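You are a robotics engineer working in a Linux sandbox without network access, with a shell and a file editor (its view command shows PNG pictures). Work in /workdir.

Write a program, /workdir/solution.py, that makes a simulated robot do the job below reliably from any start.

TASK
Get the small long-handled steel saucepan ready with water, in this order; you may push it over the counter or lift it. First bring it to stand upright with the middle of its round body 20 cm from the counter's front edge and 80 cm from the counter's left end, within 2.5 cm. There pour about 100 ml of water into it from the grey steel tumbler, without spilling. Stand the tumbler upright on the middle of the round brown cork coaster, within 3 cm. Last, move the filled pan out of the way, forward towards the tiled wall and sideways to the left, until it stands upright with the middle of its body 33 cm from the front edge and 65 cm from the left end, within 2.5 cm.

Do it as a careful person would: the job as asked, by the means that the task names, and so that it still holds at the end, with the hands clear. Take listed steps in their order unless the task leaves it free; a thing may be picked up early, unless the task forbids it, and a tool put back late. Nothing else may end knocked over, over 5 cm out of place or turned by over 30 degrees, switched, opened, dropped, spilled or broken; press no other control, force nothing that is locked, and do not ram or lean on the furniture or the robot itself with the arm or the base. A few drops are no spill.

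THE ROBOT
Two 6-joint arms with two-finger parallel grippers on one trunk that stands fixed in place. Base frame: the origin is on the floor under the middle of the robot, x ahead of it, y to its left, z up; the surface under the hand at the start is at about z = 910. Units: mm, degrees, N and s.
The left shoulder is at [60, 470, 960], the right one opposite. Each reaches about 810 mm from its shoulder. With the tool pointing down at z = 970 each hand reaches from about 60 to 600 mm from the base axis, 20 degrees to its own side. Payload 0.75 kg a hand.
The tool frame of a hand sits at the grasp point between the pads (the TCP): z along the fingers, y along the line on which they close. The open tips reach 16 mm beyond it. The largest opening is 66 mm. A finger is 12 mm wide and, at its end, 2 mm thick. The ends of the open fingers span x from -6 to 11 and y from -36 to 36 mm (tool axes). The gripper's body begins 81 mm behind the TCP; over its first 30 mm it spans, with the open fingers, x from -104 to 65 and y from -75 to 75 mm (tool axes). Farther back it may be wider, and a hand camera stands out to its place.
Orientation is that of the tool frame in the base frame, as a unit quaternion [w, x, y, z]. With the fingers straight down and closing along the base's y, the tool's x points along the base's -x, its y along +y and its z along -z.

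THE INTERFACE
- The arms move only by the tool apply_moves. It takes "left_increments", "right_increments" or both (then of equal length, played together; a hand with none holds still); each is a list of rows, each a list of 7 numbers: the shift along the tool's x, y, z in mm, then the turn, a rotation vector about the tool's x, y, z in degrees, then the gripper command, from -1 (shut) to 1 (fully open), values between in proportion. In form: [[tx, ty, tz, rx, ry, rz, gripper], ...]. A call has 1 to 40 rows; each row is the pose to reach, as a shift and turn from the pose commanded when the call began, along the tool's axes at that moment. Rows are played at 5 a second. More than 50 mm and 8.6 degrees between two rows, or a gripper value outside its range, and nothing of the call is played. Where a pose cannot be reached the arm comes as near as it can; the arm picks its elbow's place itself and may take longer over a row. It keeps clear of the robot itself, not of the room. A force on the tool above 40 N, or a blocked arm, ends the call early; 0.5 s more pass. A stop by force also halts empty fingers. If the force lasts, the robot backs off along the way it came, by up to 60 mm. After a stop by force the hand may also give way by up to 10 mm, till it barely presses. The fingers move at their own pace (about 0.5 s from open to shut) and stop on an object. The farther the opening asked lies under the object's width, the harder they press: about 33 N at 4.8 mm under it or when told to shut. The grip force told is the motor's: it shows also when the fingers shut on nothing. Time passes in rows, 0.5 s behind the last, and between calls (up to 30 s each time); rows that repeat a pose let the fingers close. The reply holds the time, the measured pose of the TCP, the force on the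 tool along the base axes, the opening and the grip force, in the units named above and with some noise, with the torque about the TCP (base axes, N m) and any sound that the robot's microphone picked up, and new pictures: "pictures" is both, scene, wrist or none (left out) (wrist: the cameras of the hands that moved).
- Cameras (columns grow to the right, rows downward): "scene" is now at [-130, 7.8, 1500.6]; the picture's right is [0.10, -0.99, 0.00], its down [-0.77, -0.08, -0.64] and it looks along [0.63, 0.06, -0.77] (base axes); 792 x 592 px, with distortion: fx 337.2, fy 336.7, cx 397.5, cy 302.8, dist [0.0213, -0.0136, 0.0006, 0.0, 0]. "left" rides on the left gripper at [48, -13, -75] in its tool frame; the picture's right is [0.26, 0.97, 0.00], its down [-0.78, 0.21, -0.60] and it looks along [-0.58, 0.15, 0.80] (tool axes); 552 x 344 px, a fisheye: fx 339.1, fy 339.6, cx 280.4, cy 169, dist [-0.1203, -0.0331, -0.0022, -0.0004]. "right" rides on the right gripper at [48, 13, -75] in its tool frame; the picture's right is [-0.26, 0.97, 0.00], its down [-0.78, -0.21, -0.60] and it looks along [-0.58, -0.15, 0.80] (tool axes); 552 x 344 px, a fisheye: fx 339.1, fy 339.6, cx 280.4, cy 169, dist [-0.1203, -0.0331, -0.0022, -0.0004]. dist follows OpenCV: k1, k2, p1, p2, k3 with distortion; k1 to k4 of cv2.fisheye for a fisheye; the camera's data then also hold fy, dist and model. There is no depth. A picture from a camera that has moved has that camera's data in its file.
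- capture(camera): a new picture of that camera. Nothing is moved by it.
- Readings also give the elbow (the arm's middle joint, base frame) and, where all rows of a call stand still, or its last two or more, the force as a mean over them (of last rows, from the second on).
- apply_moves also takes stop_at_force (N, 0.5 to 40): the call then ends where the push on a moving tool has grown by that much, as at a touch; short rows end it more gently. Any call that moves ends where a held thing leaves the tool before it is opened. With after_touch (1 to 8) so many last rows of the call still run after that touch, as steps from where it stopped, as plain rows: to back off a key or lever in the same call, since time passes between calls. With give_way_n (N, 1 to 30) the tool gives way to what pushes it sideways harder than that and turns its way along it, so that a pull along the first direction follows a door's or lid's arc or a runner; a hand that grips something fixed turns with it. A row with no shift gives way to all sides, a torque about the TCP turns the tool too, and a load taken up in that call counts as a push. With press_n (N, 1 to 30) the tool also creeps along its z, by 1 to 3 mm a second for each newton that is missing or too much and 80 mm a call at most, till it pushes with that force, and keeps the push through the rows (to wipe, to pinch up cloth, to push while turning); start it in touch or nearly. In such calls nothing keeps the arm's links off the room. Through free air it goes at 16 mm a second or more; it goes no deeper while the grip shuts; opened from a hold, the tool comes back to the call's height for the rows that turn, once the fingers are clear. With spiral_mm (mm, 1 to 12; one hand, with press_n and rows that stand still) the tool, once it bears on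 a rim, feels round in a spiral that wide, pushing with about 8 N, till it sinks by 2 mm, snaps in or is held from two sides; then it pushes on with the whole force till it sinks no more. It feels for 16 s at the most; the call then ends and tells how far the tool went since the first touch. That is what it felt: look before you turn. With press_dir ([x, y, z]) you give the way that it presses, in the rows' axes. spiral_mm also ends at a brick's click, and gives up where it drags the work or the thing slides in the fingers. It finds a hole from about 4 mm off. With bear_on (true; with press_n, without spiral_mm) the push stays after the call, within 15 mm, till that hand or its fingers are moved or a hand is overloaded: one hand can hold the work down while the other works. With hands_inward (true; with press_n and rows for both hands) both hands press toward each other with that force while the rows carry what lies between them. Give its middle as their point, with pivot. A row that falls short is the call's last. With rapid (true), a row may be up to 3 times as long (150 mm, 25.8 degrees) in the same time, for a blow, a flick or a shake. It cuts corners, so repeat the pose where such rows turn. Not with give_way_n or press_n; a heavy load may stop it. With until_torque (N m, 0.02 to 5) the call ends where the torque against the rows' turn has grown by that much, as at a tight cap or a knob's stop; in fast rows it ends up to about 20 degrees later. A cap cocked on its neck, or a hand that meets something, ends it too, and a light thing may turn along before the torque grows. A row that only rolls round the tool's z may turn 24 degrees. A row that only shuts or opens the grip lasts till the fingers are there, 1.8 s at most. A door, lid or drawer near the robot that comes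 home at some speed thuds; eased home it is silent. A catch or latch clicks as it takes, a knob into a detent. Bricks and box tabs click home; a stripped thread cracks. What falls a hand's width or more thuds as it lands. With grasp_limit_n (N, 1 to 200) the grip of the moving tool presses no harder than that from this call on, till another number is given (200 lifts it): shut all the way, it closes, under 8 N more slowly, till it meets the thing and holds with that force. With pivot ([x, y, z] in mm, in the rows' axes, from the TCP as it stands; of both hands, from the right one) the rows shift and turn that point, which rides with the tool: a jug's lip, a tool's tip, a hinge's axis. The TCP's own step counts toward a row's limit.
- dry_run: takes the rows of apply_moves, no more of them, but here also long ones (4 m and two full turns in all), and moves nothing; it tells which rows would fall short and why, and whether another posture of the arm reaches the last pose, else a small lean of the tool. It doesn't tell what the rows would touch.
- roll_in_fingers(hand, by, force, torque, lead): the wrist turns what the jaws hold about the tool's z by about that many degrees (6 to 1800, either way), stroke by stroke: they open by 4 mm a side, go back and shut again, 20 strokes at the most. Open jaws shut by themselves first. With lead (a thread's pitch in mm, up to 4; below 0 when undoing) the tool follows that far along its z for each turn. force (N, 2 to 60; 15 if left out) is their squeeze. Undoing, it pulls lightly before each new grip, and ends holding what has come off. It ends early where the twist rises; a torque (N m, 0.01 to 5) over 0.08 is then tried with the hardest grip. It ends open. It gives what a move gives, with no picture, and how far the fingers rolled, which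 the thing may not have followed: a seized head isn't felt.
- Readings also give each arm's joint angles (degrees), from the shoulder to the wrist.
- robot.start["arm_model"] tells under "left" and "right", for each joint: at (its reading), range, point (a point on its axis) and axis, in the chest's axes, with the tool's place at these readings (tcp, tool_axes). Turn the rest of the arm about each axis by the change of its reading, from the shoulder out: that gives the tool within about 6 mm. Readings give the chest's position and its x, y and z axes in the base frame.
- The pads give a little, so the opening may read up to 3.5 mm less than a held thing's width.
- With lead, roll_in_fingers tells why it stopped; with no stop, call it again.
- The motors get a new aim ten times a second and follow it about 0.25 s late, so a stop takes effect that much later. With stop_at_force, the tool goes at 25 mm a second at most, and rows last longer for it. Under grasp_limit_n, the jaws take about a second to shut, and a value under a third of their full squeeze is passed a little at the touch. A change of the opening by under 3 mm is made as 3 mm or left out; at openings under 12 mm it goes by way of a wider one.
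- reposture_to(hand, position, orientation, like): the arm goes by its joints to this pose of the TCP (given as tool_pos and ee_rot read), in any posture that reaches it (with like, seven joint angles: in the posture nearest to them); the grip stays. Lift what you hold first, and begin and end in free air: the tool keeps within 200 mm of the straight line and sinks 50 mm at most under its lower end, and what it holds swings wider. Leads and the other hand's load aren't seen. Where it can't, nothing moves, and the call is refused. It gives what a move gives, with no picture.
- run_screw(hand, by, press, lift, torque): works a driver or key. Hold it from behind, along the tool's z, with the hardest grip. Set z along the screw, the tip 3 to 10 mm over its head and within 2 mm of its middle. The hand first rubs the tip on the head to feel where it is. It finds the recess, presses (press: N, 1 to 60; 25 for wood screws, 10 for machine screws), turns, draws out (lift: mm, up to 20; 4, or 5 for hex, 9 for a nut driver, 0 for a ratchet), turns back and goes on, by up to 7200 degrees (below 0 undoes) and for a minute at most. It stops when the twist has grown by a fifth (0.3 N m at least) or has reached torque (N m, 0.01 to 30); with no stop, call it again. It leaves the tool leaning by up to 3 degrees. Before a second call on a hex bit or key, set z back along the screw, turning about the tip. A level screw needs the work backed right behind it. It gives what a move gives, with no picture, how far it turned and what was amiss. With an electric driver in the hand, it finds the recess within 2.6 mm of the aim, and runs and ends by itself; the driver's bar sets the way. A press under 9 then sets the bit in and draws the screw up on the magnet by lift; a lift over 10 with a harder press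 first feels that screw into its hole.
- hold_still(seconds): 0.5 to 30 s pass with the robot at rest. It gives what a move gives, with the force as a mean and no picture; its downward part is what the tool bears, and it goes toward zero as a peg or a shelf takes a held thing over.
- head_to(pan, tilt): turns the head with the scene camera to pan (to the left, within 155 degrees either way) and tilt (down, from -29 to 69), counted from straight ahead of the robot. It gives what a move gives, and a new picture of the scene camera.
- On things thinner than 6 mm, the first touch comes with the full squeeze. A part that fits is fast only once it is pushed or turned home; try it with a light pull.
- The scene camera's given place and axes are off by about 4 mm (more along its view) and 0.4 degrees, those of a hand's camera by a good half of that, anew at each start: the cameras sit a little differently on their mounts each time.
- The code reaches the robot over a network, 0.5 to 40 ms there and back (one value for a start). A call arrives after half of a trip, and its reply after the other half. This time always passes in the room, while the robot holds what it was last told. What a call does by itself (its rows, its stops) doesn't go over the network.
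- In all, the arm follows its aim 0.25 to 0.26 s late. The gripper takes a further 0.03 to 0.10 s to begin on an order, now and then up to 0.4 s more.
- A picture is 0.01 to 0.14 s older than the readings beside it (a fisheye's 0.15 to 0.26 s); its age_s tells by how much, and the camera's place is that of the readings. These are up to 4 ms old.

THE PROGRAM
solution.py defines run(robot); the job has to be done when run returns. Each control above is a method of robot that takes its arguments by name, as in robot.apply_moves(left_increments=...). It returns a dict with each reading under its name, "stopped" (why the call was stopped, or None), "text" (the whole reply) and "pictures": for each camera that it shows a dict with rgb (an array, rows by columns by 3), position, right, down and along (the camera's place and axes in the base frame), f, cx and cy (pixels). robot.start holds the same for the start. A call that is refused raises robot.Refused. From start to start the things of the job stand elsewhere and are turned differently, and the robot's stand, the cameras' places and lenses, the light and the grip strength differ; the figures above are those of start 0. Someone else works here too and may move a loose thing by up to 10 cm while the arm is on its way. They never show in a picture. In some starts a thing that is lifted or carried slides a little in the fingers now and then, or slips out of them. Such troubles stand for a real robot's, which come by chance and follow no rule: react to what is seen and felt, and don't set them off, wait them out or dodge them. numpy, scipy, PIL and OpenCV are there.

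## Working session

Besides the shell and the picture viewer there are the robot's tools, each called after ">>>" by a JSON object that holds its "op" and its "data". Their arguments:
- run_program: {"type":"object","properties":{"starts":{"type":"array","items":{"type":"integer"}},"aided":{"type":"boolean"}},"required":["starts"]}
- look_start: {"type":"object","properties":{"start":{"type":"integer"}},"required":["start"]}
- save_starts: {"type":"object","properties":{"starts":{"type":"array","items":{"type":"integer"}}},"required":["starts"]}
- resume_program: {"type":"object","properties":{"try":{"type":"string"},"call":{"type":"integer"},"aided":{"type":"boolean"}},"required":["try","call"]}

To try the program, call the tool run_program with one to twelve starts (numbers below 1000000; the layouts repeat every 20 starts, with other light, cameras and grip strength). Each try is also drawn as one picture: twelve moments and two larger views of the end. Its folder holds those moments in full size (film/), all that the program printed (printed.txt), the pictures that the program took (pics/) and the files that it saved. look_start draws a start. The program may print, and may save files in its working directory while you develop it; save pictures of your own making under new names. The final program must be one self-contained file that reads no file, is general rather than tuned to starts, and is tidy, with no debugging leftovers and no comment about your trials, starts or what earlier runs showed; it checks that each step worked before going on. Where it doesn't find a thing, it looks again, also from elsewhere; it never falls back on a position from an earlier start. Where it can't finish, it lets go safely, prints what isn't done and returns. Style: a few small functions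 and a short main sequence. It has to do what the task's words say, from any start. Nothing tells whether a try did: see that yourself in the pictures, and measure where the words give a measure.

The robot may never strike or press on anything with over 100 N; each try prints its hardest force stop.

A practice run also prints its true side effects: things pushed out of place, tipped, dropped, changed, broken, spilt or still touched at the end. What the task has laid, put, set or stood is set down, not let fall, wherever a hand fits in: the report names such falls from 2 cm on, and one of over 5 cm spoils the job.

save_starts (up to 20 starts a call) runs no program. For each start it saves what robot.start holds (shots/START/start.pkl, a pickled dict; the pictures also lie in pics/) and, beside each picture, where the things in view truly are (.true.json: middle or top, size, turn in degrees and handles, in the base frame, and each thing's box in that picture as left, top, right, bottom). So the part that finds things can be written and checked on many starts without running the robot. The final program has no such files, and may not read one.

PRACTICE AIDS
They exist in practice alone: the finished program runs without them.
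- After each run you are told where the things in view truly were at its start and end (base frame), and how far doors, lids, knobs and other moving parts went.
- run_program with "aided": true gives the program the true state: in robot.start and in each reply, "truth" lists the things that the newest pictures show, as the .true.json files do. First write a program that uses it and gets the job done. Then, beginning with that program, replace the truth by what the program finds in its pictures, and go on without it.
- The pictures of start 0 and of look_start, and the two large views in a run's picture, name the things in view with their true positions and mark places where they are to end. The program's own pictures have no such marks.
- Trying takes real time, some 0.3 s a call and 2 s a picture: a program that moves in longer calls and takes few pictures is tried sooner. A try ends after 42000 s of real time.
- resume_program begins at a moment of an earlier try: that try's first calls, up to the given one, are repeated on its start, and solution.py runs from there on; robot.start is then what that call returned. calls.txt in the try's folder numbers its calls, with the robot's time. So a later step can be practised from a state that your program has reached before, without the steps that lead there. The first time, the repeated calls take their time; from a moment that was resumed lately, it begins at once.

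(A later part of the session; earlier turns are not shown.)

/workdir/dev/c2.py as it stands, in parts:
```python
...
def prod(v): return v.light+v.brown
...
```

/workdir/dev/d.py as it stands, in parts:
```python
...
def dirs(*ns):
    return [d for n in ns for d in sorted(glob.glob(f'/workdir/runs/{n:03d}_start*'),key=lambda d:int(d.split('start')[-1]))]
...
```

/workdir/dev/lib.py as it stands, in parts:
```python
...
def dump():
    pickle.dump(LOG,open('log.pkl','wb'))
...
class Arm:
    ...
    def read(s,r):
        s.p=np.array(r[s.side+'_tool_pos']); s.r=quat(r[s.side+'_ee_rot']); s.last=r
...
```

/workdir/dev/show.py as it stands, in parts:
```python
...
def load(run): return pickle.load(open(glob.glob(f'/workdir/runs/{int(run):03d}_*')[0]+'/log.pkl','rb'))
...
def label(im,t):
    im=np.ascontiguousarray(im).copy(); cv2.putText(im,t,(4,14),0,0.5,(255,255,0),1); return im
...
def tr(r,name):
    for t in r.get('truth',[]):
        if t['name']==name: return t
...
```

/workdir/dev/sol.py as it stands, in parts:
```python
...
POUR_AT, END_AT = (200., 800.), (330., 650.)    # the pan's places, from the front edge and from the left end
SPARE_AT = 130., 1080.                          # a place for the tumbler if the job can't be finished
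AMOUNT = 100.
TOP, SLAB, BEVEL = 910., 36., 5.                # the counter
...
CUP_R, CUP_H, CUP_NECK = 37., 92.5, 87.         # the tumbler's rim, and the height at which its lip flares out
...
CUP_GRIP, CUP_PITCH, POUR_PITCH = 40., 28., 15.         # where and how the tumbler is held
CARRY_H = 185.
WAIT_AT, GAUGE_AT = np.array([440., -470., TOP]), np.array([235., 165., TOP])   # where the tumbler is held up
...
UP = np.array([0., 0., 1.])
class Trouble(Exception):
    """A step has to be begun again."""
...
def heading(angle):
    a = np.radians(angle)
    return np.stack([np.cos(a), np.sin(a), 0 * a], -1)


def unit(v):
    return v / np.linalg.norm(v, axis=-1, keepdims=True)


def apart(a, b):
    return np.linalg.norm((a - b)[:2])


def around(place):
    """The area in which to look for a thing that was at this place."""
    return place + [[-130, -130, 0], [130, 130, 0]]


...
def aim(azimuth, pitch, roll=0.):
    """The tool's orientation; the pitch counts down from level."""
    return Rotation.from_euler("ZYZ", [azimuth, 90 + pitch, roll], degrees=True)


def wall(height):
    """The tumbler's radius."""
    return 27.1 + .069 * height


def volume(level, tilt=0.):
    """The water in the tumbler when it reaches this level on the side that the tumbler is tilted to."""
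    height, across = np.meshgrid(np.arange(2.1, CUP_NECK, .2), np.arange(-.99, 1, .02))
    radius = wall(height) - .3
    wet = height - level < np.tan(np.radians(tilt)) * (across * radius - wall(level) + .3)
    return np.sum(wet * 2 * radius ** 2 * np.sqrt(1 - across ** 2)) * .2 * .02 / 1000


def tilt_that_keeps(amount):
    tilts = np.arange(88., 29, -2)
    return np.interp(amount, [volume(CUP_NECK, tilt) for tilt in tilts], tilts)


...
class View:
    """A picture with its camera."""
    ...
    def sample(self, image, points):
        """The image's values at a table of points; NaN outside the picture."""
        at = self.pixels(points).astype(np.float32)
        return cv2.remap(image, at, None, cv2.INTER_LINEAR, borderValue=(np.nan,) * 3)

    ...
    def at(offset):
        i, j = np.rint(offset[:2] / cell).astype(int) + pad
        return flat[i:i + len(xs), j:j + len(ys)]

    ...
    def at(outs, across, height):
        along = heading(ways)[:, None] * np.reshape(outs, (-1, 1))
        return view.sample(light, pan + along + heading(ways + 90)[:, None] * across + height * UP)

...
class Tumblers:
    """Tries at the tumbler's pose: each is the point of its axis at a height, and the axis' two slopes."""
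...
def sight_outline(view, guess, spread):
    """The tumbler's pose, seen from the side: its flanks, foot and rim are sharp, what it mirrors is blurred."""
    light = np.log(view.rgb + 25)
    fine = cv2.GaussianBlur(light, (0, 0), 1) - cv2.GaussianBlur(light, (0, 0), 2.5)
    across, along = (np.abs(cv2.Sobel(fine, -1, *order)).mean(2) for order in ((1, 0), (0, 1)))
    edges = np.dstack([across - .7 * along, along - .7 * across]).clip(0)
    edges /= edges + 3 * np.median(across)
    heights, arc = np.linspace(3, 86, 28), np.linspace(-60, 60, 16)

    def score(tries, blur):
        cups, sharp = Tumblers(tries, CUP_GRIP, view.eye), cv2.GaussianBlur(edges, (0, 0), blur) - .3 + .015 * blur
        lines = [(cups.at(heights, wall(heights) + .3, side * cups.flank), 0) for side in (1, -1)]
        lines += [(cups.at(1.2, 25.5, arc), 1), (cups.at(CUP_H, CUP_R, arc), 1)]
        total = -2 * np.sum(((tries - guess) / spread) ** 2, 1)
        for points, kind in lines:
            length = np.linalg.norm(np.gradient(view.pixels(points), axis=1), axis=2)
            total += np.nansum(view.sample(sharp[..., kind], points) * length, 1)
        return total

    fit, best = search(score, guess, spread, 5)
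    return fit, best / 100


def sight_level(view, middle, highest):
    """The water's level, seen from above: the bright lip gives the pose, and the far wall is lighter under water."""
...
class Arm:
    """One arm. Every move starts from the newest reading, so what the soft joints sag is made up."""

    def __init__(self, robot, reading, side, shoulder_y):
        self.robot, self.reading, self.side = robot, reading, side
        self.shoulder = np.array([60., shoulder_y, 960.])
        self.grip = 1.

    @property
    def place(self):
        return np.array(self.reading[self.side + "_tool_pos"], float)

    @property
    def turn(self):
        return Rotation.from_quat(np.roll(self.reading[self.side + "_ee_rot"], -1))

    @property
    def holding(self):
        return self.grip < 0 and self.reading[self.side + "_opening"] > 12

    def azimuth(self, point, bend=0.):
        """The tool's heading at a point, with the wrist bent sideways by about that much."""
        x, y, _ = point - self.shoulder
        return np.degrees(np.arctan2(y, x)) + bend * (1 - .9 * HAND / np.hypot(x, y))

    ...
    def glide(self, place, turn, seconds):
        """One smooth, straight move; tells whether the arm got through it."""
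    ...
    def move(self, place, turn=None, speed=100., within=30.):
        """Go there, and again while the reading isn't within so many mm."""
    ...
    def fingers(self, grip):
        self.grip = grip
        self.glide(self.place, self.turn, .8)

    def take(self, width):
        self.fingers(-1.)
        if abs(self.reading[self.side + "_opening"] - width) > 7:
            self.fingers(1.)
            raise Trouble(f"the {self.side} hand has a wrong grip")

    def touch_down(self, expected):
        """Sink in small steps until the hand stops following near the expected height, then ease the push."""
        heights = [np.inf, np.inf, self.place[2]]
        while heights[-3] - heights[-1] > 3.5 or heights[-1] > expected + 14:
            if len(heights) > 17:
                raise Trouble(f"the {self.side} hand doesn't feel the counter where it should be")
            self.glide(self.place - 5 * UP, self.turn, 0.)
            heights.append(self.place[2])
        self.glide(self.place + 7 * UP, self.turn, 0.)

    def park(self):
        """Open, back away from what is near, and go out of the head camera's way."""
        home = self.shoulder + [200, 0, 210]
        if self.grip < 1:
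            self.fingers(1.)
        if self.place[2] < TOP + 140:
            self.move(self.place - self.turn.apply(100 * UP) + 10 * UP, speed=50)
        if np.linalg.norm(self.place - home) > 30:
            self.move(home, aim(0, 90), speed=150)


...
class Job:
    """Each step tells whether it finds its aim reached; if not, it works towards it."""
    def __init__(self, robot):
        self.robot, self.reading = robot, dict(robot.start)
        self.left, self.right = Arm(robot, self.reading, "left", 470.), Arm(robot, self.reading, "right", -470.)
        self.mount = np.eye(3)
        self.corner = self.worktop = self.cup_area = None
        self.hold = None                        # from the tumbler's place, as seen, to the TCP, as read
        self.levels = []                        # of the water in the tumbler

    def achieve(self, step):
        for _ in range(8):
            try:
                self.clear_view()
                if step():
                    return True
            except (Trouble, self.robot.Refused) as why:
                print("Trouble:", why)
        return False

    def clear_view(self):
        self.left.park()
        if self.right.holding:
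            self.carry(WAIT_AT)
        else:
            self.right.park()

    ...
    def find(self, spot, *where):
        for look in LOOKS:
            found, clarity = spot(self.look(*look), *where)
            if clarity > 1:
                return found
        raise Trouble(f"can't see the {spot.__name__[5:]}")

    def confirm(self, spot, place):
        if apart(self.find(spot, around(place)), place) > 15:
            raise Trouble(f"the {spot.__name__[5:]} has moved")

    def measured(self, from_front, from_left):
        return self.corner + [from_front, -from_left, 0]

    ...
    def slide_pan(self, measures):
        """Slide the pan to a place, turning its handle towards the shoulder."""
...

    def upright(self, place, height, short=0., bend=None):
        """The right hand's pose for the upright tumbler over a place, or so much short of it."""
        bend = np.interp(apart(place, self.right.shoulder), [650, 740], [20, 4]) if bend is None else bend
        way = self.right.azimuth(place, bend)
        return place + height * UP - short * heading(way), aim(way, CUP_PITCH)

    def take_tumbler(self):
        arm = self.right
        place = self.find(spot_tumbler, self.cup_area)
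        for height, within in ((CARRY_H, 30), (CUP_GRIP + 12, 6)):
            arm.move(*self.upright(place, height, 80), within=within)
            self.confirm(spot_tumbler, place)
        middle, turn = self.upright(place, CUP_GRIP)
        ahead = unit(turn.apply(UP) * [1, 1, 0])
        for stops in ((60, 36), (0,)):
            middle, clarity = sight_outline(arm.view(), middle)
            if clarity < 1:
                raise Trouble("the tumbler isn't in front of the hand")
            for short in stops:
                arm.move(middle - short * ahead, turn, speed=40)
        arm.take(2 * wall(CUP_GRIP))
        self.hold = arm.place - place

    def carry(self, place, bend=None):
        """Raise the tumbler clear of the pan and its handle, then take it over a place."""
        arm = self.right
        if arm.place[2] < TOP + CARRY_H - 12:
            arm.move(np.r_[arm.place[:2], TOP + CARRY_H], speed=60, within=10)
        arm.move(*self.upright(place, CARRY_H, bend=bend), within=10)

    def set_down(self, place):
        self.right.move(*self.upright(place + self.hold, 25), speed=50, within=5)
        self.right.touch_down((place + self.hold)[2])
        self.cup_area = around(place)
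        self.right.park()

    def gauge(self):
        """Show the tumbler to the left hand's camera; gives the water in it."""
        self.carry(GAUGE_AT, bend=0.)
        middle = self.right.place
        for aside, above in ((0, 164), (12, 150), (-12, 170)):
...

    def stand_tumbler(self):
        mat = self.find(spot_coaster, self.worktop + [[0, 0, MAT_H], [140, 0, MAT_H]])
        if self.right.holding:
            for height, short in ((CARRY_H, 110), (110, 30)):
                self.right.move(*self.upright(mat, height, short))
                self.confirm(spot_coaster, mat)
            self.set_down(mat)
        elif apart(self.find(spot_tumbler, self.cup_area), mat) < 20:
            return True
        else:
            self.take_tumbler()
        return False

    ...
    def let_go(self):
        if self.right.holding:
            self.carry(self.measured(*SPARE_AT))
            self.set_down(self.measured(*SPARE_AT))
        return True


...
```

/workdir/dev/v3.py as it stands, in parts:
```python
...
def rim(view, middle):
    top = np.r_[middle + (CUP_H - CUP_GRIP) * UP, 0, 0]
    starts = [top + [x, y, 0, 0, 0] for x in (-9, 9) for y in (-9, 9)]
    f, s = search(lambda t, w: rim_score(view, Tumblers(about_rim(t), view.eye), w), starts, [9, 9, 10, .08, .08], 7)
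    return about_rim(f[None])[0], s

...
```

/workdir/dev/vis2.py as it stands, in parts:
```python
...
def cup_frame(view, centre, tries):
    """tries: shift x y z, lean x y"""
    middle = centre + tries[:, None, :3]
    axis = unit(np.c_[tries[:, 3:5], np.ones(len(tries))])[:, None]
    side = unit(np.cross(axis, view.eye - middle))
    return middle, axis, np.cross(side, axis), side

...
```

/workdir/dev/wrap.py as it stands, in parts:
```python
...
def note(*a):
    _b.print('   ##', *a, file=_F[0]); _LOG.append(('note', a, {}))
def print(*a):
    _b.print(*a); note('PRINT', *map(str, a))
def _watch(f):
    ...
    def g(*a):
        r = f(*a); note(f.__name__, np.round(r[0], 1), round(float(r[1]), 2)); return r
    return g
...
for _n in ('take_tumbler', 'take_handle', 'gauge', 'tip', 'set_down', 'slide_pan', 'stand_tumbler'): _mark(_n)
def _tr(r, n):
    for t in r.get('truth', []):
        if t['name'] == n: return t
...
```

```bash
cd /workdir/dev; python - <<'E'
s=open('sol.py').read()
def rep(a,b,n=1):
    global s
    assert s.count(a)>=1,a
    s=s.replace(a,b)
rep("return fit, best / 100","return fit, best / 80")
rep("SPARE_AT = 130., 1080.                          # a place for the tumbler if the job can't be finished","SPARE_AT = 110., 980.                           # where the tumbler can be stood meanwhile, clear of the pan")
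rep('''def wall(height):''','''def cup_frame(turn):
    """The tumbler's axes as it is first gripped by a tool so turned: x points ahead and z up its axis."""
    return turn * aim(0, CUP_PITCH).inv()


def wall(height):''')
rep('''    @property
    def holding(self):
        return self.grip < 0 and self.reading[self.side + "_opening"] > 12
''','''    @property
    def opening(self):
        return self.reading[self.side + "_opening"]

    @property
    def holding(self):
        return self.grip < 0 and self.opening > 12
''')
rep('abs(self.reading[self.side + "_opening"] - width)','abs(self.opening - width)')
a=s.index('    def touch_down('); b=s.index('    def park(')
s=s[:a]+'''    def touch_down(self, expected):
        """Sink in small steps until the hand stops following, or slides down what it holds; then ease the push."""
        heights = [np.inf, np.inf, self.place[2]]
        while heights[-1] > expected + 16 or (heights[-3] - heights[-1] > 3.5 and heights[-1] > expected - 10):
            if heights[max(len(heights) - 7, 0)] - heights[-1] < 6:
                raise Trouble(f"something is under the {self.side} hand")
            self.glide(self.place - 5 * UP, self.turn, 0.)
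            heights.append(self.place[2])
        self.glide(self.place + 7 * UP, self.turn, 0.)

'''+s[b:]
rep('''        self.hold = None                        # from the tumbler's place, as seen, to the TCP, as read
        self.levels = []                        # of the water in the tumbler
''','''        self.offset = self.width = None         # of the last grip: from the place as seen to that as read; the opening
        self.slid, self.lean = np.zeros(3), 0.  # how the tumbler has moved in the fingers since
        self.levels, self.tilt = [], None       # the water's levels in the tumbler, and the last tilt that it poured at
''')
rep('for _ in range(8):\n            try:','for _ in range(14):\n            try:')
rep('''            self.carry(WAIT_AT)
        else:''','''            self.carry(WAIT_AT)
            self.mind_grip()
        else:''')
a=s.index('    def upright('); b=s.index('    def stand_tumbler(')
s=s[:a]+'''    def upright(self, place, height, short=0., bend=None):
        """The right hand's pose for the upright tumbler at a height over a place, or so much short of it."""
        far = apart(place, self.right.shoulder)
        way = self.right.azimuth(place, np.interp(far, [650, 740], [20, 4]) if bend is None else bend)
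        off_counter, in_reach = 45 - .57 * (height - self.slid[2]), np.interp(far, [650, 770], [58, 28])
        turn = aim(way, max(min(CUP_PITCH - self.lean, in_reach), off_counter))
        return place + height * UP - short * heading(way) - cup_frame(turn).apply(self.slid), turn

    def take_tumbler(self):
        arm, self.slid, self.lean = self.right, np.zeros(3), 0.
        place = self.find(spot_tumbler, self.cup_area)
        for height, within in ((CARRY_H, 30), (CUP_GRIP + 12, 6)):
            arm.move(*self.upright(place, height, 80), within=within)
            self.confirm(spot_tumbler, place)
        middle, turn = self.upright(place, CUP_GRIP)
        for stops in ((60, 36), (0,)):
            fit, clarity = sight_outline(arm.view(), np.r_[middle, 0, 0], (14, 14, 9, .04, .04))
            if clarity < 1:
                raise Trouble("the tumbler isn't in front of the hand")
            middle = fit[:3]
            for short in stops:
                arm.move(middle - cup_frame(turn).apply([short, 0, 0]), turn, speed=40)
        arm.take(2 * wall(CUP_GRIP))
        self.offset, self.width = arm.place - place - CUP_GRIP * UP, arm.opening

    def see_seat(self):
        """See how the tumbler sits in the fingers. As it tapers, their opening tells best how far it has risen."""
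        arm, view = self.right, self.right.view()
        back, risen = cup_frame(arm.turn).inv(), (self.width - arm.opening) / .17
        view.eye, view.axes = back.apply(view.eye - arm.place), back.apply(view.axes)
        guess = np.array([self.slid[0], 0, risen + .8 * self.slid[0], np.tan(np.radians(self.lean)), 0])
        fit, clarity = sight_outline(view, guess, (9, 1.5, 7, .2, .012))
        ahead, _, _, slope, _ = fit if clarity > 1 else guess
        self.slid, self.lean = np.array([ahead, 0, risen + .8 * ahead]), np.degrees(np.arctan(slope))

    def mind_grip(self):
        """Stand the tumbler down, to be taken anew, if it has slid or turned far."""
        self.see_seat()
        if not (-22 < self.slid[0] < 8 and -20 < self.slid[2] < 15 and -15 < self.lean < 12):
            self.let_go()
            raise Trouble("the tumbler has slid in the fingers")

    def carry(self, place, bend=None):
        """Raise the tumbler clear of the pan and its handle, then take it over a place."""
        arm = self.right
        if arm.place[2] + self.slid[2] < TOP + CARRY_H - 20:
            arm.move(np.r_[arm.place[:2], TOP + CARRY_H - self.slid[2]], speed=60, within=10)
            self.see_seat()
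        arm.move(*self.upright(place, CARRY_H, bend=bend), within=10)

    def set_down(self, place):
        for above in (65, 25):
            self.see_seat()
            goal, turn = self.upright(place + self.offset, CUP_GRIP)
            self.right.move(goal + above * UP, turn, speed=50, within=200 / above)
        self.right.touch_down(goal[2])
        self.cup_area = around(place)
        self.right.park()

    def gauge(self):
        """Show the tumbler to the left hand's camera; gives the water in it."""
        self.carry(GAUGE_AT, bend=0.)
        self.mind_grip()
        self.carry(GAUGE_AT, bend=0.)
        middle = self.right.place + cup_frame(self.right.turn).apply(self.slid)
        for aside, above in ((0, 160), (12, 150), (-12, 150)):
            way = self.left.azimuth(middle) + aside
            self.left.move(middle + above * UP - 60 * heading(way), aim(way, 84), speed=150, within=8)
            self.robot.hold_still(seconds=1)
            level, clarity = sight_level(self.left.view(), middle, self.levels[-1] + 5 if self.levels else 75)
            if clarity > 1:
                self.levels.append(level)
                return volume(level)
        raise Trouble("can't see the water in the tumbler")

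    def over_pan(self, pan, tilt, height):
        """The right hand's pose for the tumbler rolled to a tilt, with its lip over the pan."""
        way, pitches = self.right.azimuth(pan, -24), np.radians([CUP_PITCH - self.lean, POUR_PITCH])
        roll = np.arccos(min((np.cos(np.radians(tilt)) - np.sin(pitches).prod()) / np.cos(pitches).prod(), .97))
        turn = aim(way, POUR_PITCH, -np.degrees(roll))
        strayed = self.slid + (CUP_H - CUP_GRIP) * np.array([np.sin(np.radians(self.lean)), 0, 0])
        return pan + 8 * heading(way) - 72 * heading(way + 90) + height * UP - cup_frame(turn).apply(strayed), turn

    def tip(self, pan, tilt):
        """Pour at a tilt and come back; gives the tilt that was read."""
        arm = self.right
        arm.move(*self.over_pan(pan, 20, CARRY_H))
        self.mind_grip()
        arm.move(*self.over_pan(pan, 20, 165), within=6)
        self.confirm(spot_pan, pan)
        arm.glide(*self.over_pan(pan, tilt, 145), 6.)
        self.robot.hold_still(seconds=1.5)
        axis = (arm.turn * aim(0, CUP_PITCH - self.lean).inv()).apply(UP)
        arm.move(*self.over_pan(pan, 20, CARRY_H), within=12)
        return np.degrees(np.arccos(axis[2]))

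    # The steps

    def bring_pan(self):
        """The tumbler is taken up first, as it may stand in the pan's way."""
        if not self.right.holding:
            self.take_tumbler()
            return False
        return self.slide_pan(POUR_AT)

    def pour(self):
        """Pour most of the water by the tumbler's shape, then the rest by what that tilt has really kept."""
        if not self.bring_pan():
            return False
        pan = self.find(spot_pan, self.worktop)
        for _ in range(4):
            kept = self.gauge()
            keep = volume(self.levels[0]) - AMOUNT
            if kept < keep + 7:
                return True
            margin = 9 if self.tilt is None else volume(CUP_NECK, self.tilt) - kept + 2
            self.tilt = self.tip(pan, tilt_that_keeps(keep + margin))
        return False

'''+s[b:]
rep('''            self.carry(self.measured(*SPARE_AT))
            self.set_down(self.measured(*SPARE_AT))''','''            self.carry(self.measured(*SPARE_AT))
            self.set_down(self.measured(*SPARE_AT))''')
open('sol.py','w').write(s)
w=open('wrap.py').read()
w=w.replace("r = f(*a); note(f.__name__, np.round(r[0], 1), round(float(r[1]), 2)); return r","r = f(*a); note(f.__name__, np.round(r[0] * (1 if np.size(r[0]) != 5 else np.array([1, 1, 1, 57.3, 57.3])), 1), round(float(r[1]), 2)); return r")
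w=w.replace("def _tr(r, n):","_ss = Job.see_seat\ndef _s2(s):\n    _ss(s); note('seat', s.slid.round(), round(s.lean))\nJob.see_seat = _s2\ndef _tr(r, n):")
open('wrap.py','w').write(w)
E
cat > exp1.py <<'E'


# experiment: the same water seen at several leans
def _exp(self):
    if not self.bring_pan(): return False
    pan = self.find(spot_pan, self.worktop)
    for tilt in (66, 72, None):
        self.carry(GAUGE_AT, bend=0.); self.see_seat()
        for dp, dr in ((0, 0), (5, 0), (-5, 0), (0, 5), (0, -5)):
            p, t = self.upright(GAUGE_AT, CARRY_H, bend=0.)
            w = self.right.azimuth(GAUGE_AT)
            t = Rotation.from_rotvec(dp * heading(w + 90) + dr * heading(w), degrees=True) * t
            self.right.move(p, t, within=6)
            middle = self.right.place + cup_frame(self.right.turn).apply(self.slid)
            way = self.left.azimuth(middle)
            self.left.move(middle + 160 * UP - 60 * heading(way), aim(way, 84), speed=150, within=8)
            self.robot.hold_still(seconds=1)
            note('exp', tilt, dp, dr)
            sight_level(self.left.view(), middle, 75)
        if tilt: self.tip(pan, tilt)
    return True
Job.pour = _exp
E
cat sol.py exp1.py wrap.py > ../solution.py; python -c "import ast;ast.parse(open('/workdir/solution.py').read())"
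```

```text
(no output)
```

>>> {"op": "run_program", "data": {"starts": [3,6,10,13], "aided": true}}

```text
start 3: the program ran to its end; ended at 313 s after 195 calls; force stops 0; side effects: none; picture: runs/017_start3/film.png
truly, at the start (base frame, mm): milk pan middle [363.0, 160.0, 959.0], turned 90.0 degrees; granite counter top [620.0, -150.0, 910.0], turned -90.0 degrees; steel tumbler middle [380.0, -168.0, 957.0], turned -67.0 degrees; coaster middle [623.0, -189.0, 913.0], turned 119.0 degrees; kitchen scale tare button middle [528.0, 309.0, 929.0], slid to -0.0 (shut 0.0, open 2.0)
truly, at the end (base frame, mm): milk pan middle [498.0, 196.0, 959.0], turned 144.0 degrees; granite counter top [620.0, -150.0, 910.0], turned -90.0 degrees; steel tumbler middle [627.0, -188.0, 963.0], turned -81.0 degrees; coaster middle [623.0, -189.0, 913.0], turned 119.0 degrees; kitchen scale tare button middle [528.0, 309.0, 929.0], slid to -0.0 (shut 0.0, open 2.0); mortar middle [590.0, 610.0, 955.0], turned -90.0 degrees; kitchen scale middle [610.0, 370.0, 919.0], turned -86.0 degrees; top drawer middle [472.0, 490.0, 779.0], slid to 0.0 (shut 0.0, open 475.0)
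truly, parts that move: kitchen scale tare button slides from 0 (shut) to 2 (open) mm: -0 at the start, -0 to -0 on the way, -0 at the end; top drawer slides from 0 (shut) to 475 (open) mm: 0 at the start, 0 to 0 on the way, 0 at the end; kettle switch turns from 0 (shut) to 14 (open) degrees: 0 at the start, 0 to 0 on the way, 0 at the end; grinder dial turns from 0 (shut) to 144 (open) degrees: 0 at the start, 0 to 0 on the way, 0 at the end; kettle lid turns from 0 (shut) to 82 (open) degrees: -0 at the start, -0 to -0 on the way, -0 at the end; second drawer slides from 0 (shut) to 475 (open) mm: 0 at the start, 0 to 0 on the way, 0 at the end
lution.py", line 705, in run
    try: _run(_Proxy(robot))
         ~~~~^^^^^^^^^^^^^^^
  File "solution.py", line 623, in run
    print(f"Done, with {volume(job.levels[0]) - volume(job.levels[-1]):.0f} ml in the pan.")
                               ~~~~~~~~~~^^^
IndexError: list index out of range

start 6: the program ran to its end; ended at 315 s after 193 calls; force stops 0; side effects: none; picture: runs/017_start6/film.png
truly, at the start (base frame, mm): milk pan middle [430.0, 194.0, 959.0], turned 90.0 degrees; granite counter top [670.0, -200.0, 910.0], turned -90.0 degrees; steel tumbler middle [387.0, -247.0, 957.0], turned 158.0 degrees; coaster middle [716.0, -258.0, 913.0], turned -152.0 degrees; mortar middle [640.0, 560.0, 955.0], turned -90.0 degrees; kitchen scale tare button middle [578.0, 259.0, 929.0], slid to -0.0 (shut 0.0, open 2.0)
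truly, at the end (base frame, mm): milk pan middle [553.0, 143.0, 959.0], turned 146.0 degrees; granite counter top [670.0, -200.0, 910.0], turned -90.0 degrees; steel tumbler middle [720.0, -256.0, 963.0], turned 140.0 degrees; coaster middle [716.0, -258.0, 913.0], turned -153.0 degrees; mortar middle [640.0, 560.0, 955.0], turned -90.0 degrees
truly, parts that move: kitchen scale tare button slides from 0 (shut) to 2 (open) mm: -0 at the start, -0 to -0 on the way, -0 at the end; kettle switch turns from 0 (shut) to 14 (open) degrees: 0 at the start, 0 to 0 on the way, 0 at the end; top drawer slides from 0 (shut) to 475 (open) mm: 0 at the start, 0 to 0 on the way, 0 at the end; grinder dial turns from 0 (shut) to 144 (open) degrees: 0 at the start, 0 to 0 on the way, 0 at the end; second drawer slides from 0 (shut) to 475 (open) mm: 0 at the start, 0 to 0 on the way, 0 at the end; kettle lid turns from 0 (shut) to 82 (open) degrees: -0 at the start, -0 to -0 on the way, -0 at the end
lution.py", line 705, in run
    try: _run(_Proxy(robot))
         ~~~~^^^^^^^^^^^^^^^
  File "solution.py", line 623, in run
    print(f"Done, with {volume(job.levels[0]) - volume(job.levels[-1]):.0f} ml in the pan.")
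                               ~~~~~~~~~~^^^
IndexError: list index out of range

start 10: the program ran to its end; ended at 328 s after 205 calls; force stops 0; side effects: none; picture: runs/017_start10/film.png
truly, at the start (base frame, mm): milk pan middle [345.0, 213.0, 959.0], turned 90.0 degrees; granite counter top [670.0, -200.0, 910.0], turned -90.0 degrees; steel tumbler middle [495.0, -350.0, 957.0], turned 103.0 degrees; coaster middle [505.0, -237.0, 913.0], turned -86.0 degrees; mortar middle [640.0, 560.0, 955.0], turned -90.0 degrees; kitchen scale tare button middle [578.0, 259.0, 929.0], slid to -0.0 (shut 0.0, open 2.0)
truly, at the end (base frame, mm): milk pan middle [544.0, 158.0, 959.0], turned 142.0 degrees; granite counter top [670.0, -200.0, 910.0], turned -90.0 degrees; steel tumbler middle [511.0, -233.0, 963.0], turned 117.0 degrees; coaster middle [505.0, -237.0, 913.0], turned -86.0 degrees; mortar middle [640.0, 560.0, 955.0], turned -90.0 degrees
truly, parts that move: kitchen scale tare button slides from 0 (shut) to 2 (open) mm: -0 at the start, -0 to -0 on the way, -0 at the end; kettle switch turns from 0 (shut) to 14 (open) degrees: 0 at the start, 0 to 0 on the way, 0 at the end; top drawer slides from 0 (shut) to 475 (open) mm: 0 at the start, 0 to 0 on the way, 0 at the end; second drawer slides from 0 (shut) to 475 (open) mm: 0 at the start, 0 to 0 on the way, 0 at the end; grinder dial turns from 0 (shut) to 144 (open) degrees: 0 at the start, 0 to 0 on the way, 0 at the end; kettle lid turns from 0 (shut) to 82 (open) degrees: -0 at the start, -0 to -0 on the way, -0 at the end
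lution.py", line 705, in run
    try: _run(_Proxy(robot))
         ~~~~^^^^^^^^^^^^^^^
  File "solution.py", line 623, in run
    print(f"Done, with {volume(job.levels[0]) - volume(job.levels[-1]):.0f} ml in the pan.")
                               ~~~~~~~~~~^^^
IndexError: list index out of range

start 13: the program ran to its end; ended at 352 s after 212 calls; force stops 1, the hardest at 40 N; side effects: none; picture: runs/017_start13/film.png
truly, at the start (base frame, mm): milk pan middle [440.0, 95.0, 959.0], turned 90.0 degrees; granite counter top [720.0, -250.0, 910.0], turned -90.0 degrees; steel tumbler middle [426.0, -209.0, 957.0], turned -157.0 degrees; coaster middle [760.0, -234.0, 913.0], turned -36.0 degrees
truly, at the end (base frame, mm): milk pan middle [592.0, 95.0, 959.0], turned 148.0 degrees; granite counter top [720.0, -250.0, 910.0], turned -90.0 degrees; steel tumbler middle [769.0, -233.0, 963.0], turned 177.0 degrees; coaster middle [760.0, -234.0, 913.0], turned -36.0 degrees
truly, parts that move: kettle switch turns from 0 (shut) to 14 (open) degrees: 0 at the start, 0 to 0 on the way, 0 at the end; grinder dial turns from 0 (shut) to 144 (open) degrees: 0 at the start, 0 to 0 on the way, 0 at the end; kitchen scale tare button slides from 0 (shut) to 2 (open) mm: -0 at the start, -0 to -0 on the way, -0 at the end; top drawer slides from 0 (shut) to 475 (open) mm: 0 at the start, 0 to 0 on the way, 0 at the end; kettle lid turns from 0 (shut) to 82 (open) degrees: -0 at the start, -0 to -0 on the way, -0 at the end; second drawer slides from 0 (shut) to 475 (open) mm: 0 at the start, 0 to 0 on the way, 0 at the end
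Trouble: the pan has moved
lution.py", line 705, in run
    try: _run(_Proxy(robot))
         ~~~~^^^^^^^^^^^^^^^
  File "solution.py", line 623, in run
    print(f"Done, with {volume(job.levels[0]) - volume(job.levels[-1]):.0f} ml in the pan.")
                               ~~~~~~~~~~^^^
IndexError: list index out of range
```

```bash
cd /workdir/dev; grep -n -B6 -A4 STOP ../runs/017_start13/out.txt | cut -c1-230; cat > g8.py <<'E'
import sys
from d import *
from multiprocessing import Pool
import v3
def exps(d):
    L=pickle.load(open(d+'/log.pkl','rb')); out=[]
    for i,(n,k,r) in enumerate(L):
        if n=='note' and k[0]=='exp':
            h=L[i-1][2]; c=L[i+1][2]
            out.append(dict(name=d.split('start')[-1],key=k[1:],p=c['pictures']['left'],mid=np.array(h['right_tool_pos']),t=tr(c,'steel tumbler'),lev=L[i+2][1][1:],h={k:v for k,v in h.items() if k!='pictures'}))
    return out
def one(r):
    v=S.View(r['p']); f,s=v3.rim(v,r['mid']); r['F']=f; r['S']=s
    return r
if __name__=='__main__':
    R=Pool(2).map(one,[r for d in dirs(17) for r in exps(d)]); pickle.dump(R,open('/tmp/exp.pkl','wb'))
    for r in R:
        v=S.View(r['p']); near=S.unit((v.eye-r['F'][:3])*[1,1,0]); l=np.degrees(np.arctan(r['F'][3:]@near[:2])); L=float(r['lev'][0])
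        c=L+S.wall(L)*np.tan(np.radians(l))
        print(r['name'],r['key'],'t',r['t']['tilt'],f"level {L:.1f} ({r['lev'][1]}) ml {S.volume(L):.0f} lean to eye {l:+.1f} corr {c:.1f} {S.volume(c):.0f}")
E
python g8.py
```

```text
260-   ## seat [-1.  0.  1.] -3
261-164 apply t=279 r n=5 p=[771,-236,1023] q=[18,56,25,4,41,-6] F=37 op=58.9
262-165 captu right P=[530,-95,959] y131 t0 T=[770,-233,1032] t0 M=[760,-234,913]
263-   ## sight_outline [-0.9  0.9 -2.  -3.4 -0.5] 3.31
264-   ## seat [-1.  0.  1.] -3
265-166 apply t=282 r n=6 p=[768,-234,957] q=[18,55,38,7,31,-8] F=37 op=58.9
266:167 apply t=283 r n=4 p=[768,-235,970] q=[17,54,38,7,30,-8] F=7 op=58.9 STOP stopped in row 4 (right hand): the force on the tool passed its limit at 40 N (the readings are from after the
267-168 apply t=284 r n=4 p=[768,-236,969] q=[17,54,38,6,31,-8] F=27 op=58.9
268-169 apply t=286 r n=4 p=[769,-236,972] q=[17,54,38,7,31,-8] F=20 op=58.9
269-170 apply t=286 r n=2 p=[769,-235,974] q=[17,54,38,8,30,-8] F=2 op=58.9
270-171 apply t=287 r n=2 p=[771,-235,976] q=[17,54,38,8,30,-9] F=17 op=58.9
3 (66, 0, 0) t 2 level 73.7 (1.18) ml 195 lean to eye -0.9 corr 73.2 194
3 (66, 5, 0) t 5 level 73.8 (1.21) ml 196 lean to eye +1.0 corr 74.4 198
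3 (66, -5, 0) t 4 level 60.2 (1.2) ml 153 lean to eye -3.6 corr 58.2 147
3 (66, 0, 5) t 5 level 74.2 (1.18) ml 197 lean to eye -5.1 corr 71.3 188
3 (66, 0, -5) t 5 level 55.7 (1.2) ml 140 lean to eye +3.7 corr 57.7 146
3 (72, 0, 0) t 2 level 73.8 (1.21) ml 196 lean to eye -0.7 corr 73.4 194
3 (72, 5, 0) t 7 level 73.6 (1.21) ml 195 lean to eye +2.4 corr 74.9 200
3 (72, -5, 0) t 3 level 73.8 (1.19) ml 196 lean to eye -3.9 corr 71.6 189
3 (72, 0, 5) t 5 level 74.2 (1.21) ml 197 lean to eye -4.7 corr 71.5 189
3 (72, 0, -5) t 5 level 72.9 (1.2) ml 193 lean to eye +3.0 corr 74.6 198
3 (None, 0, 0) t 1 level 73.8 (1.21) ml 196 lean to eye -1.2 corr 73.1 194
3 (None, 5, 0) t 7 level 73.1 (1.2) ml 193 lean to eye +2.2 corr 74.3 198
3 (None, -5, 0) t 4 level 74.0 (1.19) ml 196 lean to eye -3.4 corr 72.1 190
3 (None, 0, 5) t 5 level 74.0 (1.18) ml 196 lean to eye -5.0 corr 71.2 187
3 (None, 0, -5) t 5 level 72.5 (1.2) ml 191 lean to eye +3.2 corr 74.3 197
6 (66, 0, 0) t 2 level 53.8 (1.17) ml 134 lean to eye +2.3 corr 55.1 138
6 (66, 5, 0) t 6 level 73.6 (1.16) ml 195 lean to eye +4.7 corr 76.3 203
6 (66, -5, 0) t 4 level 55.7 (1.16) ml 140 lean to eye -1.1 corr 55.1 139
6 (66, 0, 5) t 5 level 74.2 (1.17) ml 197 lean to eye -2.6 corr 72.7 193
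6 (66, 0, -5) t 5 level 50.9 (1.17) ml 126 lean to eye +6.5 corr 54.4 136
6 (72, 0, 0) t 1 level 72.8 (1.15) ml 193 lean to eye +1.9 corr 73.9 196
6 (72, 5, 0) t 6 level 73.0 (1.16) ml 193 lean to eye +4.2 corr 75.4 201
6 (72, -5, 0) t 4 level 27.4 (1.13) ml 62 lean to eye -0.3 corr 27.2 61
6 (72, 0, 5) t 5 level 74.1 (1.17) ml 196 lean to eye -2.3 corr 72.8 193
6 (72, 0, -5) t 5 level 21.9 (1.16) ml 47 lean to eye +7.3 corr 25.6 57
6 (None, 0, 0) t 1 level 73.8 (1.16) ml 196 lean to eye +1.0 corr 74.4 198
6 (None, 5, 0) t 6 level 73.1 (1.2) ml 193 lean to eye +4.7 corr 75.7 202
6 (None, -5, 0) t 5 level 74.0 (1.17) ml 196 lean to eye -1.5 corr 73.1 194
6 (None, 0, 5) t 5 level 73.7 (1.19) ml 195 lean to eye -1.9 corr 72.6 192
6 (None, 0, -5) t 5 level 14.4 (1.18) ml 29 lean to eye +6.0 corr 17.4 37
10 (66, 0, 0) t 1 level 74.2 (1.2) ml 197 lean to eye -1.8 corr 73.2 194
10 (66, 5, 0) t 6 level 73.8 (1.18) ml 196 lean to eye +1.8 corr 74.8 199
10 (66, -5, 0) t 4 level 57.1 (1.18) ml 144 lean to eye -4.3 corr 54.8 137
10 (66, 0, 5) t 6 level 59.1 (1.18) ml 150 lean to eye -6.1 corr 55.7 140
10 (66, 0, -5) t 4 level 52.2 (1.17) ml 130 lean to eye +3.1 corr 53.8 134
10 (72, 0, 0) t 1 level 73.6 (1.19) ml 195 lean to eye -1.3 corr 72.9 193
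10 (72, 5, 0) t 6 level 73.7 (1.2) ml 195 lean to eye +1.2 corr 74.4 198
10 (72, -5, 0) t 4 level 73.9 (1.18) ml 196 lean to eye -4.1 corr 71.6 189
10 (72, 0, 5) t 6 level 74.5 (1.17) ml 198 lean to eye -5.9 corr 71.2 187
10 (72, 0, -5) t 5 level 73.4 (1.18) ml 194 lean to eye +3.1 corr 75.2 200
10 (None, 0, 0) t 1 level 73.4 (1.2) ml 194 lean to eye -1.2 corr 72.7 193
10 (None, 5, 0) t 6 level 73.1 (1.19) ml 193 lean to eye +1.8 corr 74.1 197
10 (None, -5, 0) t 4 level 74.2 (1.16) ml 197 lean to eye -4.5 corr 71.7 189
10 (None, 0, 5) t 6 level 74.4 (1.17) ml 198 lean to eye -5.7 corr 71.2 187
10 (None, 0, -5) t 5 level 72.4 (1.17) ml 191 lean to eye +3.2 corr 74.2 197
13 (66, 0, 0) t 0 level 53.2 (1.09) ml 133 lean to eye +2.0 corr 54.3 136
13 (66, 5, 0) t 5 level 53.6 (1.08) ml 134 lean to eye +3.1 corr 55.3 139
13 (66, -5, 0) t 5 level 55.0 (1.09) ml 138 lean to eye -1.3 corr 54.3 136
13 (66, 0, 5) t 5 level 74.2 (1.09) ml 197 lean to eye -2.7 corr 72.7 192
13 (66, 0, -5) t 5 level 49.6 (1.11) ml 122 lean to eye +6.0 corr 52.8 132
13 (72, 0, 0) t 0 level 26.9 (1.09) ml 60 lean to eye +1.6 corr 27.7 62
13 (72, 5, 0) t 5 level 73.6 (1.06) ml 195 lean to eye +3.5 corr 75.6 201
13 (72, -5, 0) t 5 level 28.7 (1.09) ml 65 lean to eye -0.8 corr 28.3 64
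13 (72, 0, 5) t 5 level 74.3 (1.09) ml 197 lean to eye -3.2 corr 72.5 192
13 (72, 0, -5) t 5 level 27.8 (1.09) ml 63 lean to eye +4.7 corr 30.2 69
13 (None, 0, 0) t 0 level 73.0 (1.09) ml 193 lean to eye +1.9 corr 74.1 196
13 (None, 5, 0) t 4 level 74.0 (1.07) ml 196 lean to eye +2.6 corr 75.4 201
13 (None, -5, 0) t 6 level 21.0 (1.11) ml 45 lean to eye -1.5 corr 20.3 43
13 (None, 0, 5) t 5 level 74.2 (1.1) ml 197 lean to eye -3.2 corr 72.4 191
13 (None, 0, -5) t 5 level 14.4 (1.13) ml 29 lean to eye +6.4 corr 17.5 37
```

```bash
cd /workdir/dev; cat > g9.py <<'E'
from d import *
R=pickle.load(open('/tmp/exp.pkl','rb'))
def unwrap(r,hs=np.arange(-5,92,.5),arc=np.arange(130.,231,1.)):
    v=S.View(r['p']); P=S.Tumblers(r['F'][None],40,v.eye).at(hs[:,None],S.wall(hs)[:,None]-.3,arc)
    return np.nan_to_num(v.sample(v.rgb,P))[::-1]
ims=[]
for r in R:
    u=unwrap(r); ims.append(label((255*(u/255)**.5).astype(np.uint8),f"{r['name']} {r['key'][1]},{r['key'][2]}"))
cv2.imwrite('/tmp/a.png',np.vstack([np.hstack(ims[i:i+15]) for i in range(0,60,15)])[...,::-1])
E
python g9.py
```

```text
(no output)
```

View /tmp/a.png

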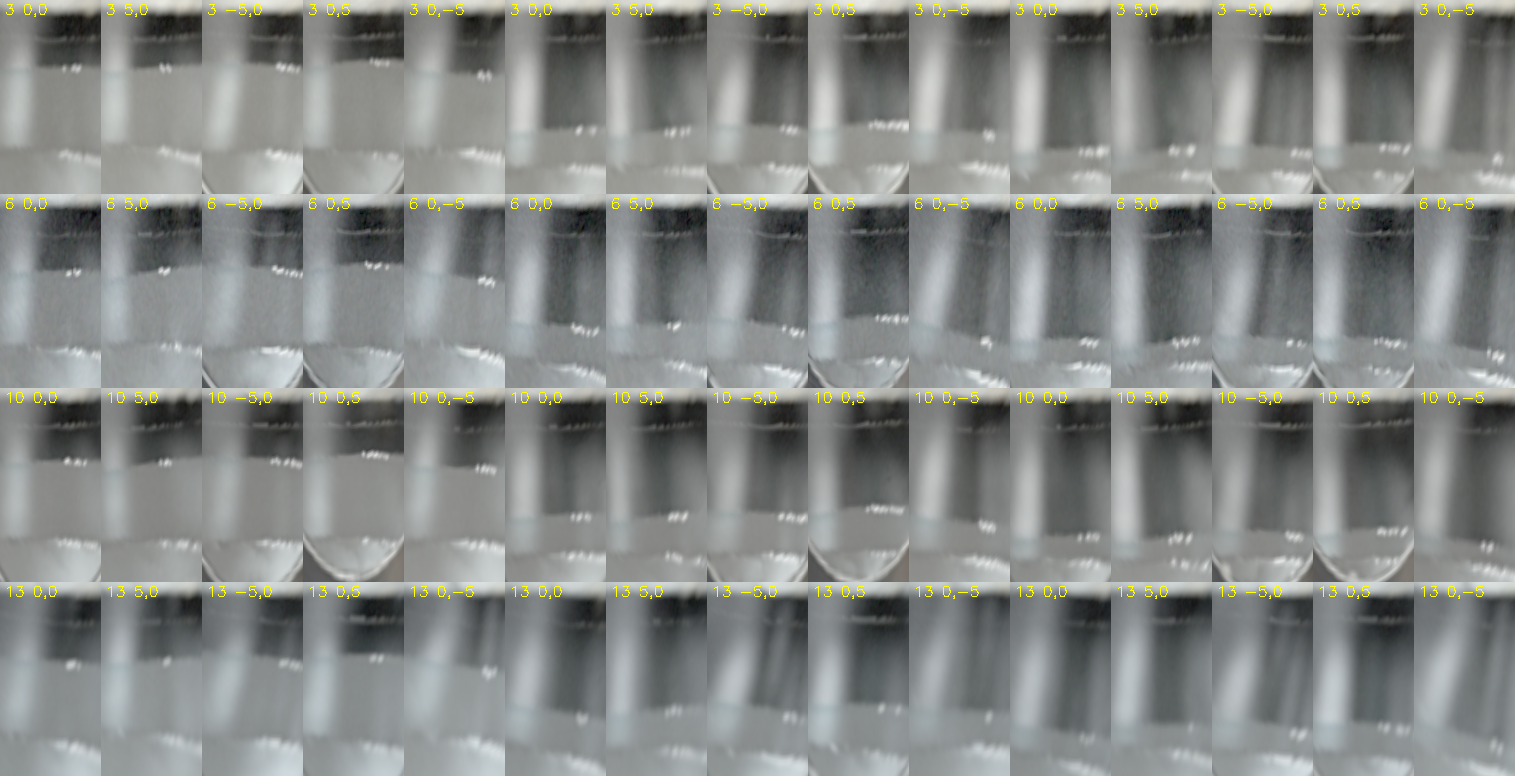

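```bash
cd /workdir/dev; cat > g10.py <<'E'
from d import *
from scipy.signal import find_peaks
R=pickle.load(open('/tmp/exp.pkl','rb'))
R2=[r for r in pickle.load(open('/tmp/gauges2.pkl','rb')) if r['t']['tilt']<=8 and r['S']>.68]
def prof(r,n=12,arc=np.arange(160.,206,1.5),pc=25):
    v=S.View(r['p']); hs=np.arange(0,72,.25)[:,None]; P=S.Tumblers(r['F'][None],40,v.eye).at(hs,S.wall(hs)-.3,arc)
    im=np.log(np.nan_to_num(v.sample(v.rgb,P)).mean(2)+1)
    dark=np.percentile(im,pc,axis=1)
    return hs[n//2:-n//2,0],dark[:-n]-dark[n:]
if __name__=='__main__':
  for r in R[::2]+R2[::2]:
    h,s=prof(r); k=find_peaks(s,height=.06,distance=16)[0]
    print(r['name'],r.get('key',''),r['t']['tilt'],' '.join(f'{h[i]:.0f}:{s[i]:.2f}' for i in k))
E
python g10.py
```

```text
3 (66, 0, 0) 2 10:0.06 15:0.11 59:1.06 67:0.38
3 (66, -5, 0) 4 15:0.16 60:0.98 68:0.25
3 (66, 0, -5) 5 16:0.12 56:0.73 64:0.18
3 (72, 5, 0) 7 7:0.09 26:0.55 42:0.08 47:0.06 55:0.15 60:0.20 66:0.30
3 (72, 0, 5) 5 2:0.06 7:0.07 30:0.51 48:0.08 52:0.18 60:0.28 67:0.11
3 (None, 0, 0) 1 3:0.10 18:0.58 49:0.08 56:0.13 61:0.20 66:0.39
3 (None, -5, 0) 4 5:0.19 19:0.38 41:0.06 48:0.12 54:0.17 60:0.28 66:0.24
3 (None, 0, -5) 5 5:0.11 16:0.32 49:0.06 54:0.09 59:0.10 65:0.09
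6 (66, 5, 0) 6 16:0.16 53:0.85 57:0.12 62:0.13 66:0.22
6 (66, 0, 5) 5 8:0.09 16:0.20 51:0.06 57:1.16 62:0.16 67:0.38
6 (72, 0, 0) 1 6:0.31 26:0.82 32:0.06 46:0.08 56:0.12 62:0.20 67:0.15
6 (72, -5, 0) 4 6:0.29 27:0.63 46:0.09 52:0.12 56:0.15 60:0.21 66:0.11
6 (72, 0, -5) 5 5:0.22 20:0.47 26:0.10 40:0.08 50:0.11 56:0.07 64:0.10 70:0.26
6 (None, 5, 0) 6 4:0.09 18:0.71 37:0.13 42:0.07 47:0.12 56:0.12 60:0.15 65:0.29
6 (None, 0, 5) 5 4:0.15 20:0.55 42:0.12 48:0.11 53:0.20 58:0.16 63:0.32 68:0.29
10 (66, 0, 0) 1 10:0.07 14:0.13 56:1.11 62:0.25 68:0.31
10 (66, -5, 0) 4 9:0.08 16:0.15 57:1.16 65:0.17
10 (66, 0, -5) 4 16:0.15 52:0.93 59:0.10 64:0.17
10 (72, 5, 0) 6 7:0.12 28:0.56 56:0.14 60:0.16 67:0.33
10 (72, 0, 5) 6 6:0.09 10:0.13 32:0.60 49:0.10 54:0.14 60:0.27 65:0.25 69:0.09
10 (None, 0, 0) 1 6:0.21 18:0.61 46:0.07 53:0.14 61:0.22 66:0.24
10 (None, -5, 0) 4 6:0.27 20:0.49 48:0.12 54:0.20 59:0.22 63:0.22 68:0.24
10 (None, 0, -5) 5 4:0.27 15:0.72 49:0.08 53:0.07 58:0.09 62:0.17
13 (66, 5, 0) 5 53:0.60 60:0.09 66:0.15
13 (66, 0, 5) 5 12:0.16 56:1.12 61:0.21 66:0.41
13 (72, 0, 0) 0 5:0.22 27:0.54 56:0.10 60:0.12 65:0.18
13 (72, -5, 0) 5 6:0.22 29:0.37 62:0.12 66:0.14
13 (72, 0, -5) 5 8:0.10 12:0.06 28:0.42 64:0.11
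13 (None, 5, 0) 4 9:0.11 21:0.50 56:0.11 60:0.14 66:0.22
13 (None, 0, 5) 5 4:0.13 22:0.47 42:0.06 49:0.10 53:0.15 60:0.19 67:0.39
12:7.0  3 8:0.12 26:0.23 65:0.06
13:2.1  1 5:0.12 27:0.49 36:0.07 44:0.07 50:0.15 54:0.16 60:0.19 66:0.20
13:9.0  1 16:0.09 57:0.93 67:0.22
13:9.2  0 8:0.15 20:0.74 48:0.08 53:0.13 59:0.18 66:0.25
13:11.1  5 9:0.26 35:0.66 42:0.09 52:0.20 58:0.17 63:0.37 67:0.17
13:16.0  4 13:0.15 57:0.76 62:0.21 67:0.29
13:16.2  6 8:0.19 26:0.39 54:0.11 61:0.19 66:0.16
13:19.1  0 6:0.17 22:0.63 56:0.11 61:0.10 67:0.08
14:3.0  2 16:0.15 58:0.78 64:0.06
14:3.2  2 6:0.13 20:0.56 46:0.06 51:0.09 55:0.13 62:0.17 66:0.21
14:6.1  1 8:0.16 28:0.64 38:0.06 53:0.10 58:0.19 62:0.17 67:0.18
14:7.0  3 12:0.12 50:0.50 57:0.13 64:0.19 70:0.48
14:10.0  3 7:0.08 16:0.19 55:0.88 68:0.30
14:10.2  2 4:0.14 17:0.57 56:0.14 61:0.22 67:0.52
14:12.1  6 11:0.18 25:0.27 65:0.12 69:0.17
14:13.0  1 14:0.19 53:0.78 59:0.09 66:0.13
14:13.2  2 3:0.19 14:0.36 48:0.06 58:0.11 66:0.17
14:14.1  3 4:0.15 21:0.64 47:0.09 54:0.15 60:0.20 64:0.26
15:20.0  5 18:0.12 58:0.87
15:25.0  2 14:0.26 56:1.26 62:0.14 66:0.20
15:28.1  8 10:0.11 38:0.55 50:0.09 56:0.10 60:0.15 65:0.24
15:35.0  7 9:0.09 13:0.07 57:0.67 62:0.20 66:0.15
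15:38.1  3 6:0.16 25:0.72 43:0.06 49:0.09 57:0.15 65:0.20
15:38.3  2 5:0.21 17:0.55 44:0.07 49:0.13 56:0.12 61:0.15 65:0.24
15:62.1  1 8:0.09 26:0.49 48:0.12 52:0.13 57:0.21 63:0.29
15:83.0  4 18:0.16 61:1.14 66:0.20
15:104.1  1 13:0.15 33:0.61 48:0.08 56:0.15 64:0.21
15:104.3  1 7:0.12 18:0.58 38:0.06 49:0.06 60:0.14 65:0.15
15:126.0  2 17:0.20 59:1.10 66:0.25
15:126.2  1 5:0.07 9:0.14 25:0.53 48:0.06 54:0.12 62:0.19 67:0.37
15:169.1  8 26:0.26 32:0.09 48:0.12 53:0.12 57:0.14 62:0.12 70:0.32
15:169.3  8 7:0.08 19:0.39 45:0.07 55:0.14 59:0.14 64:0.13
16:83.0  6 14:0.15 62:0.98 69:0.26
16:169.0  8 48:0.50 53:0.08 60:0.21 68:0.53
```

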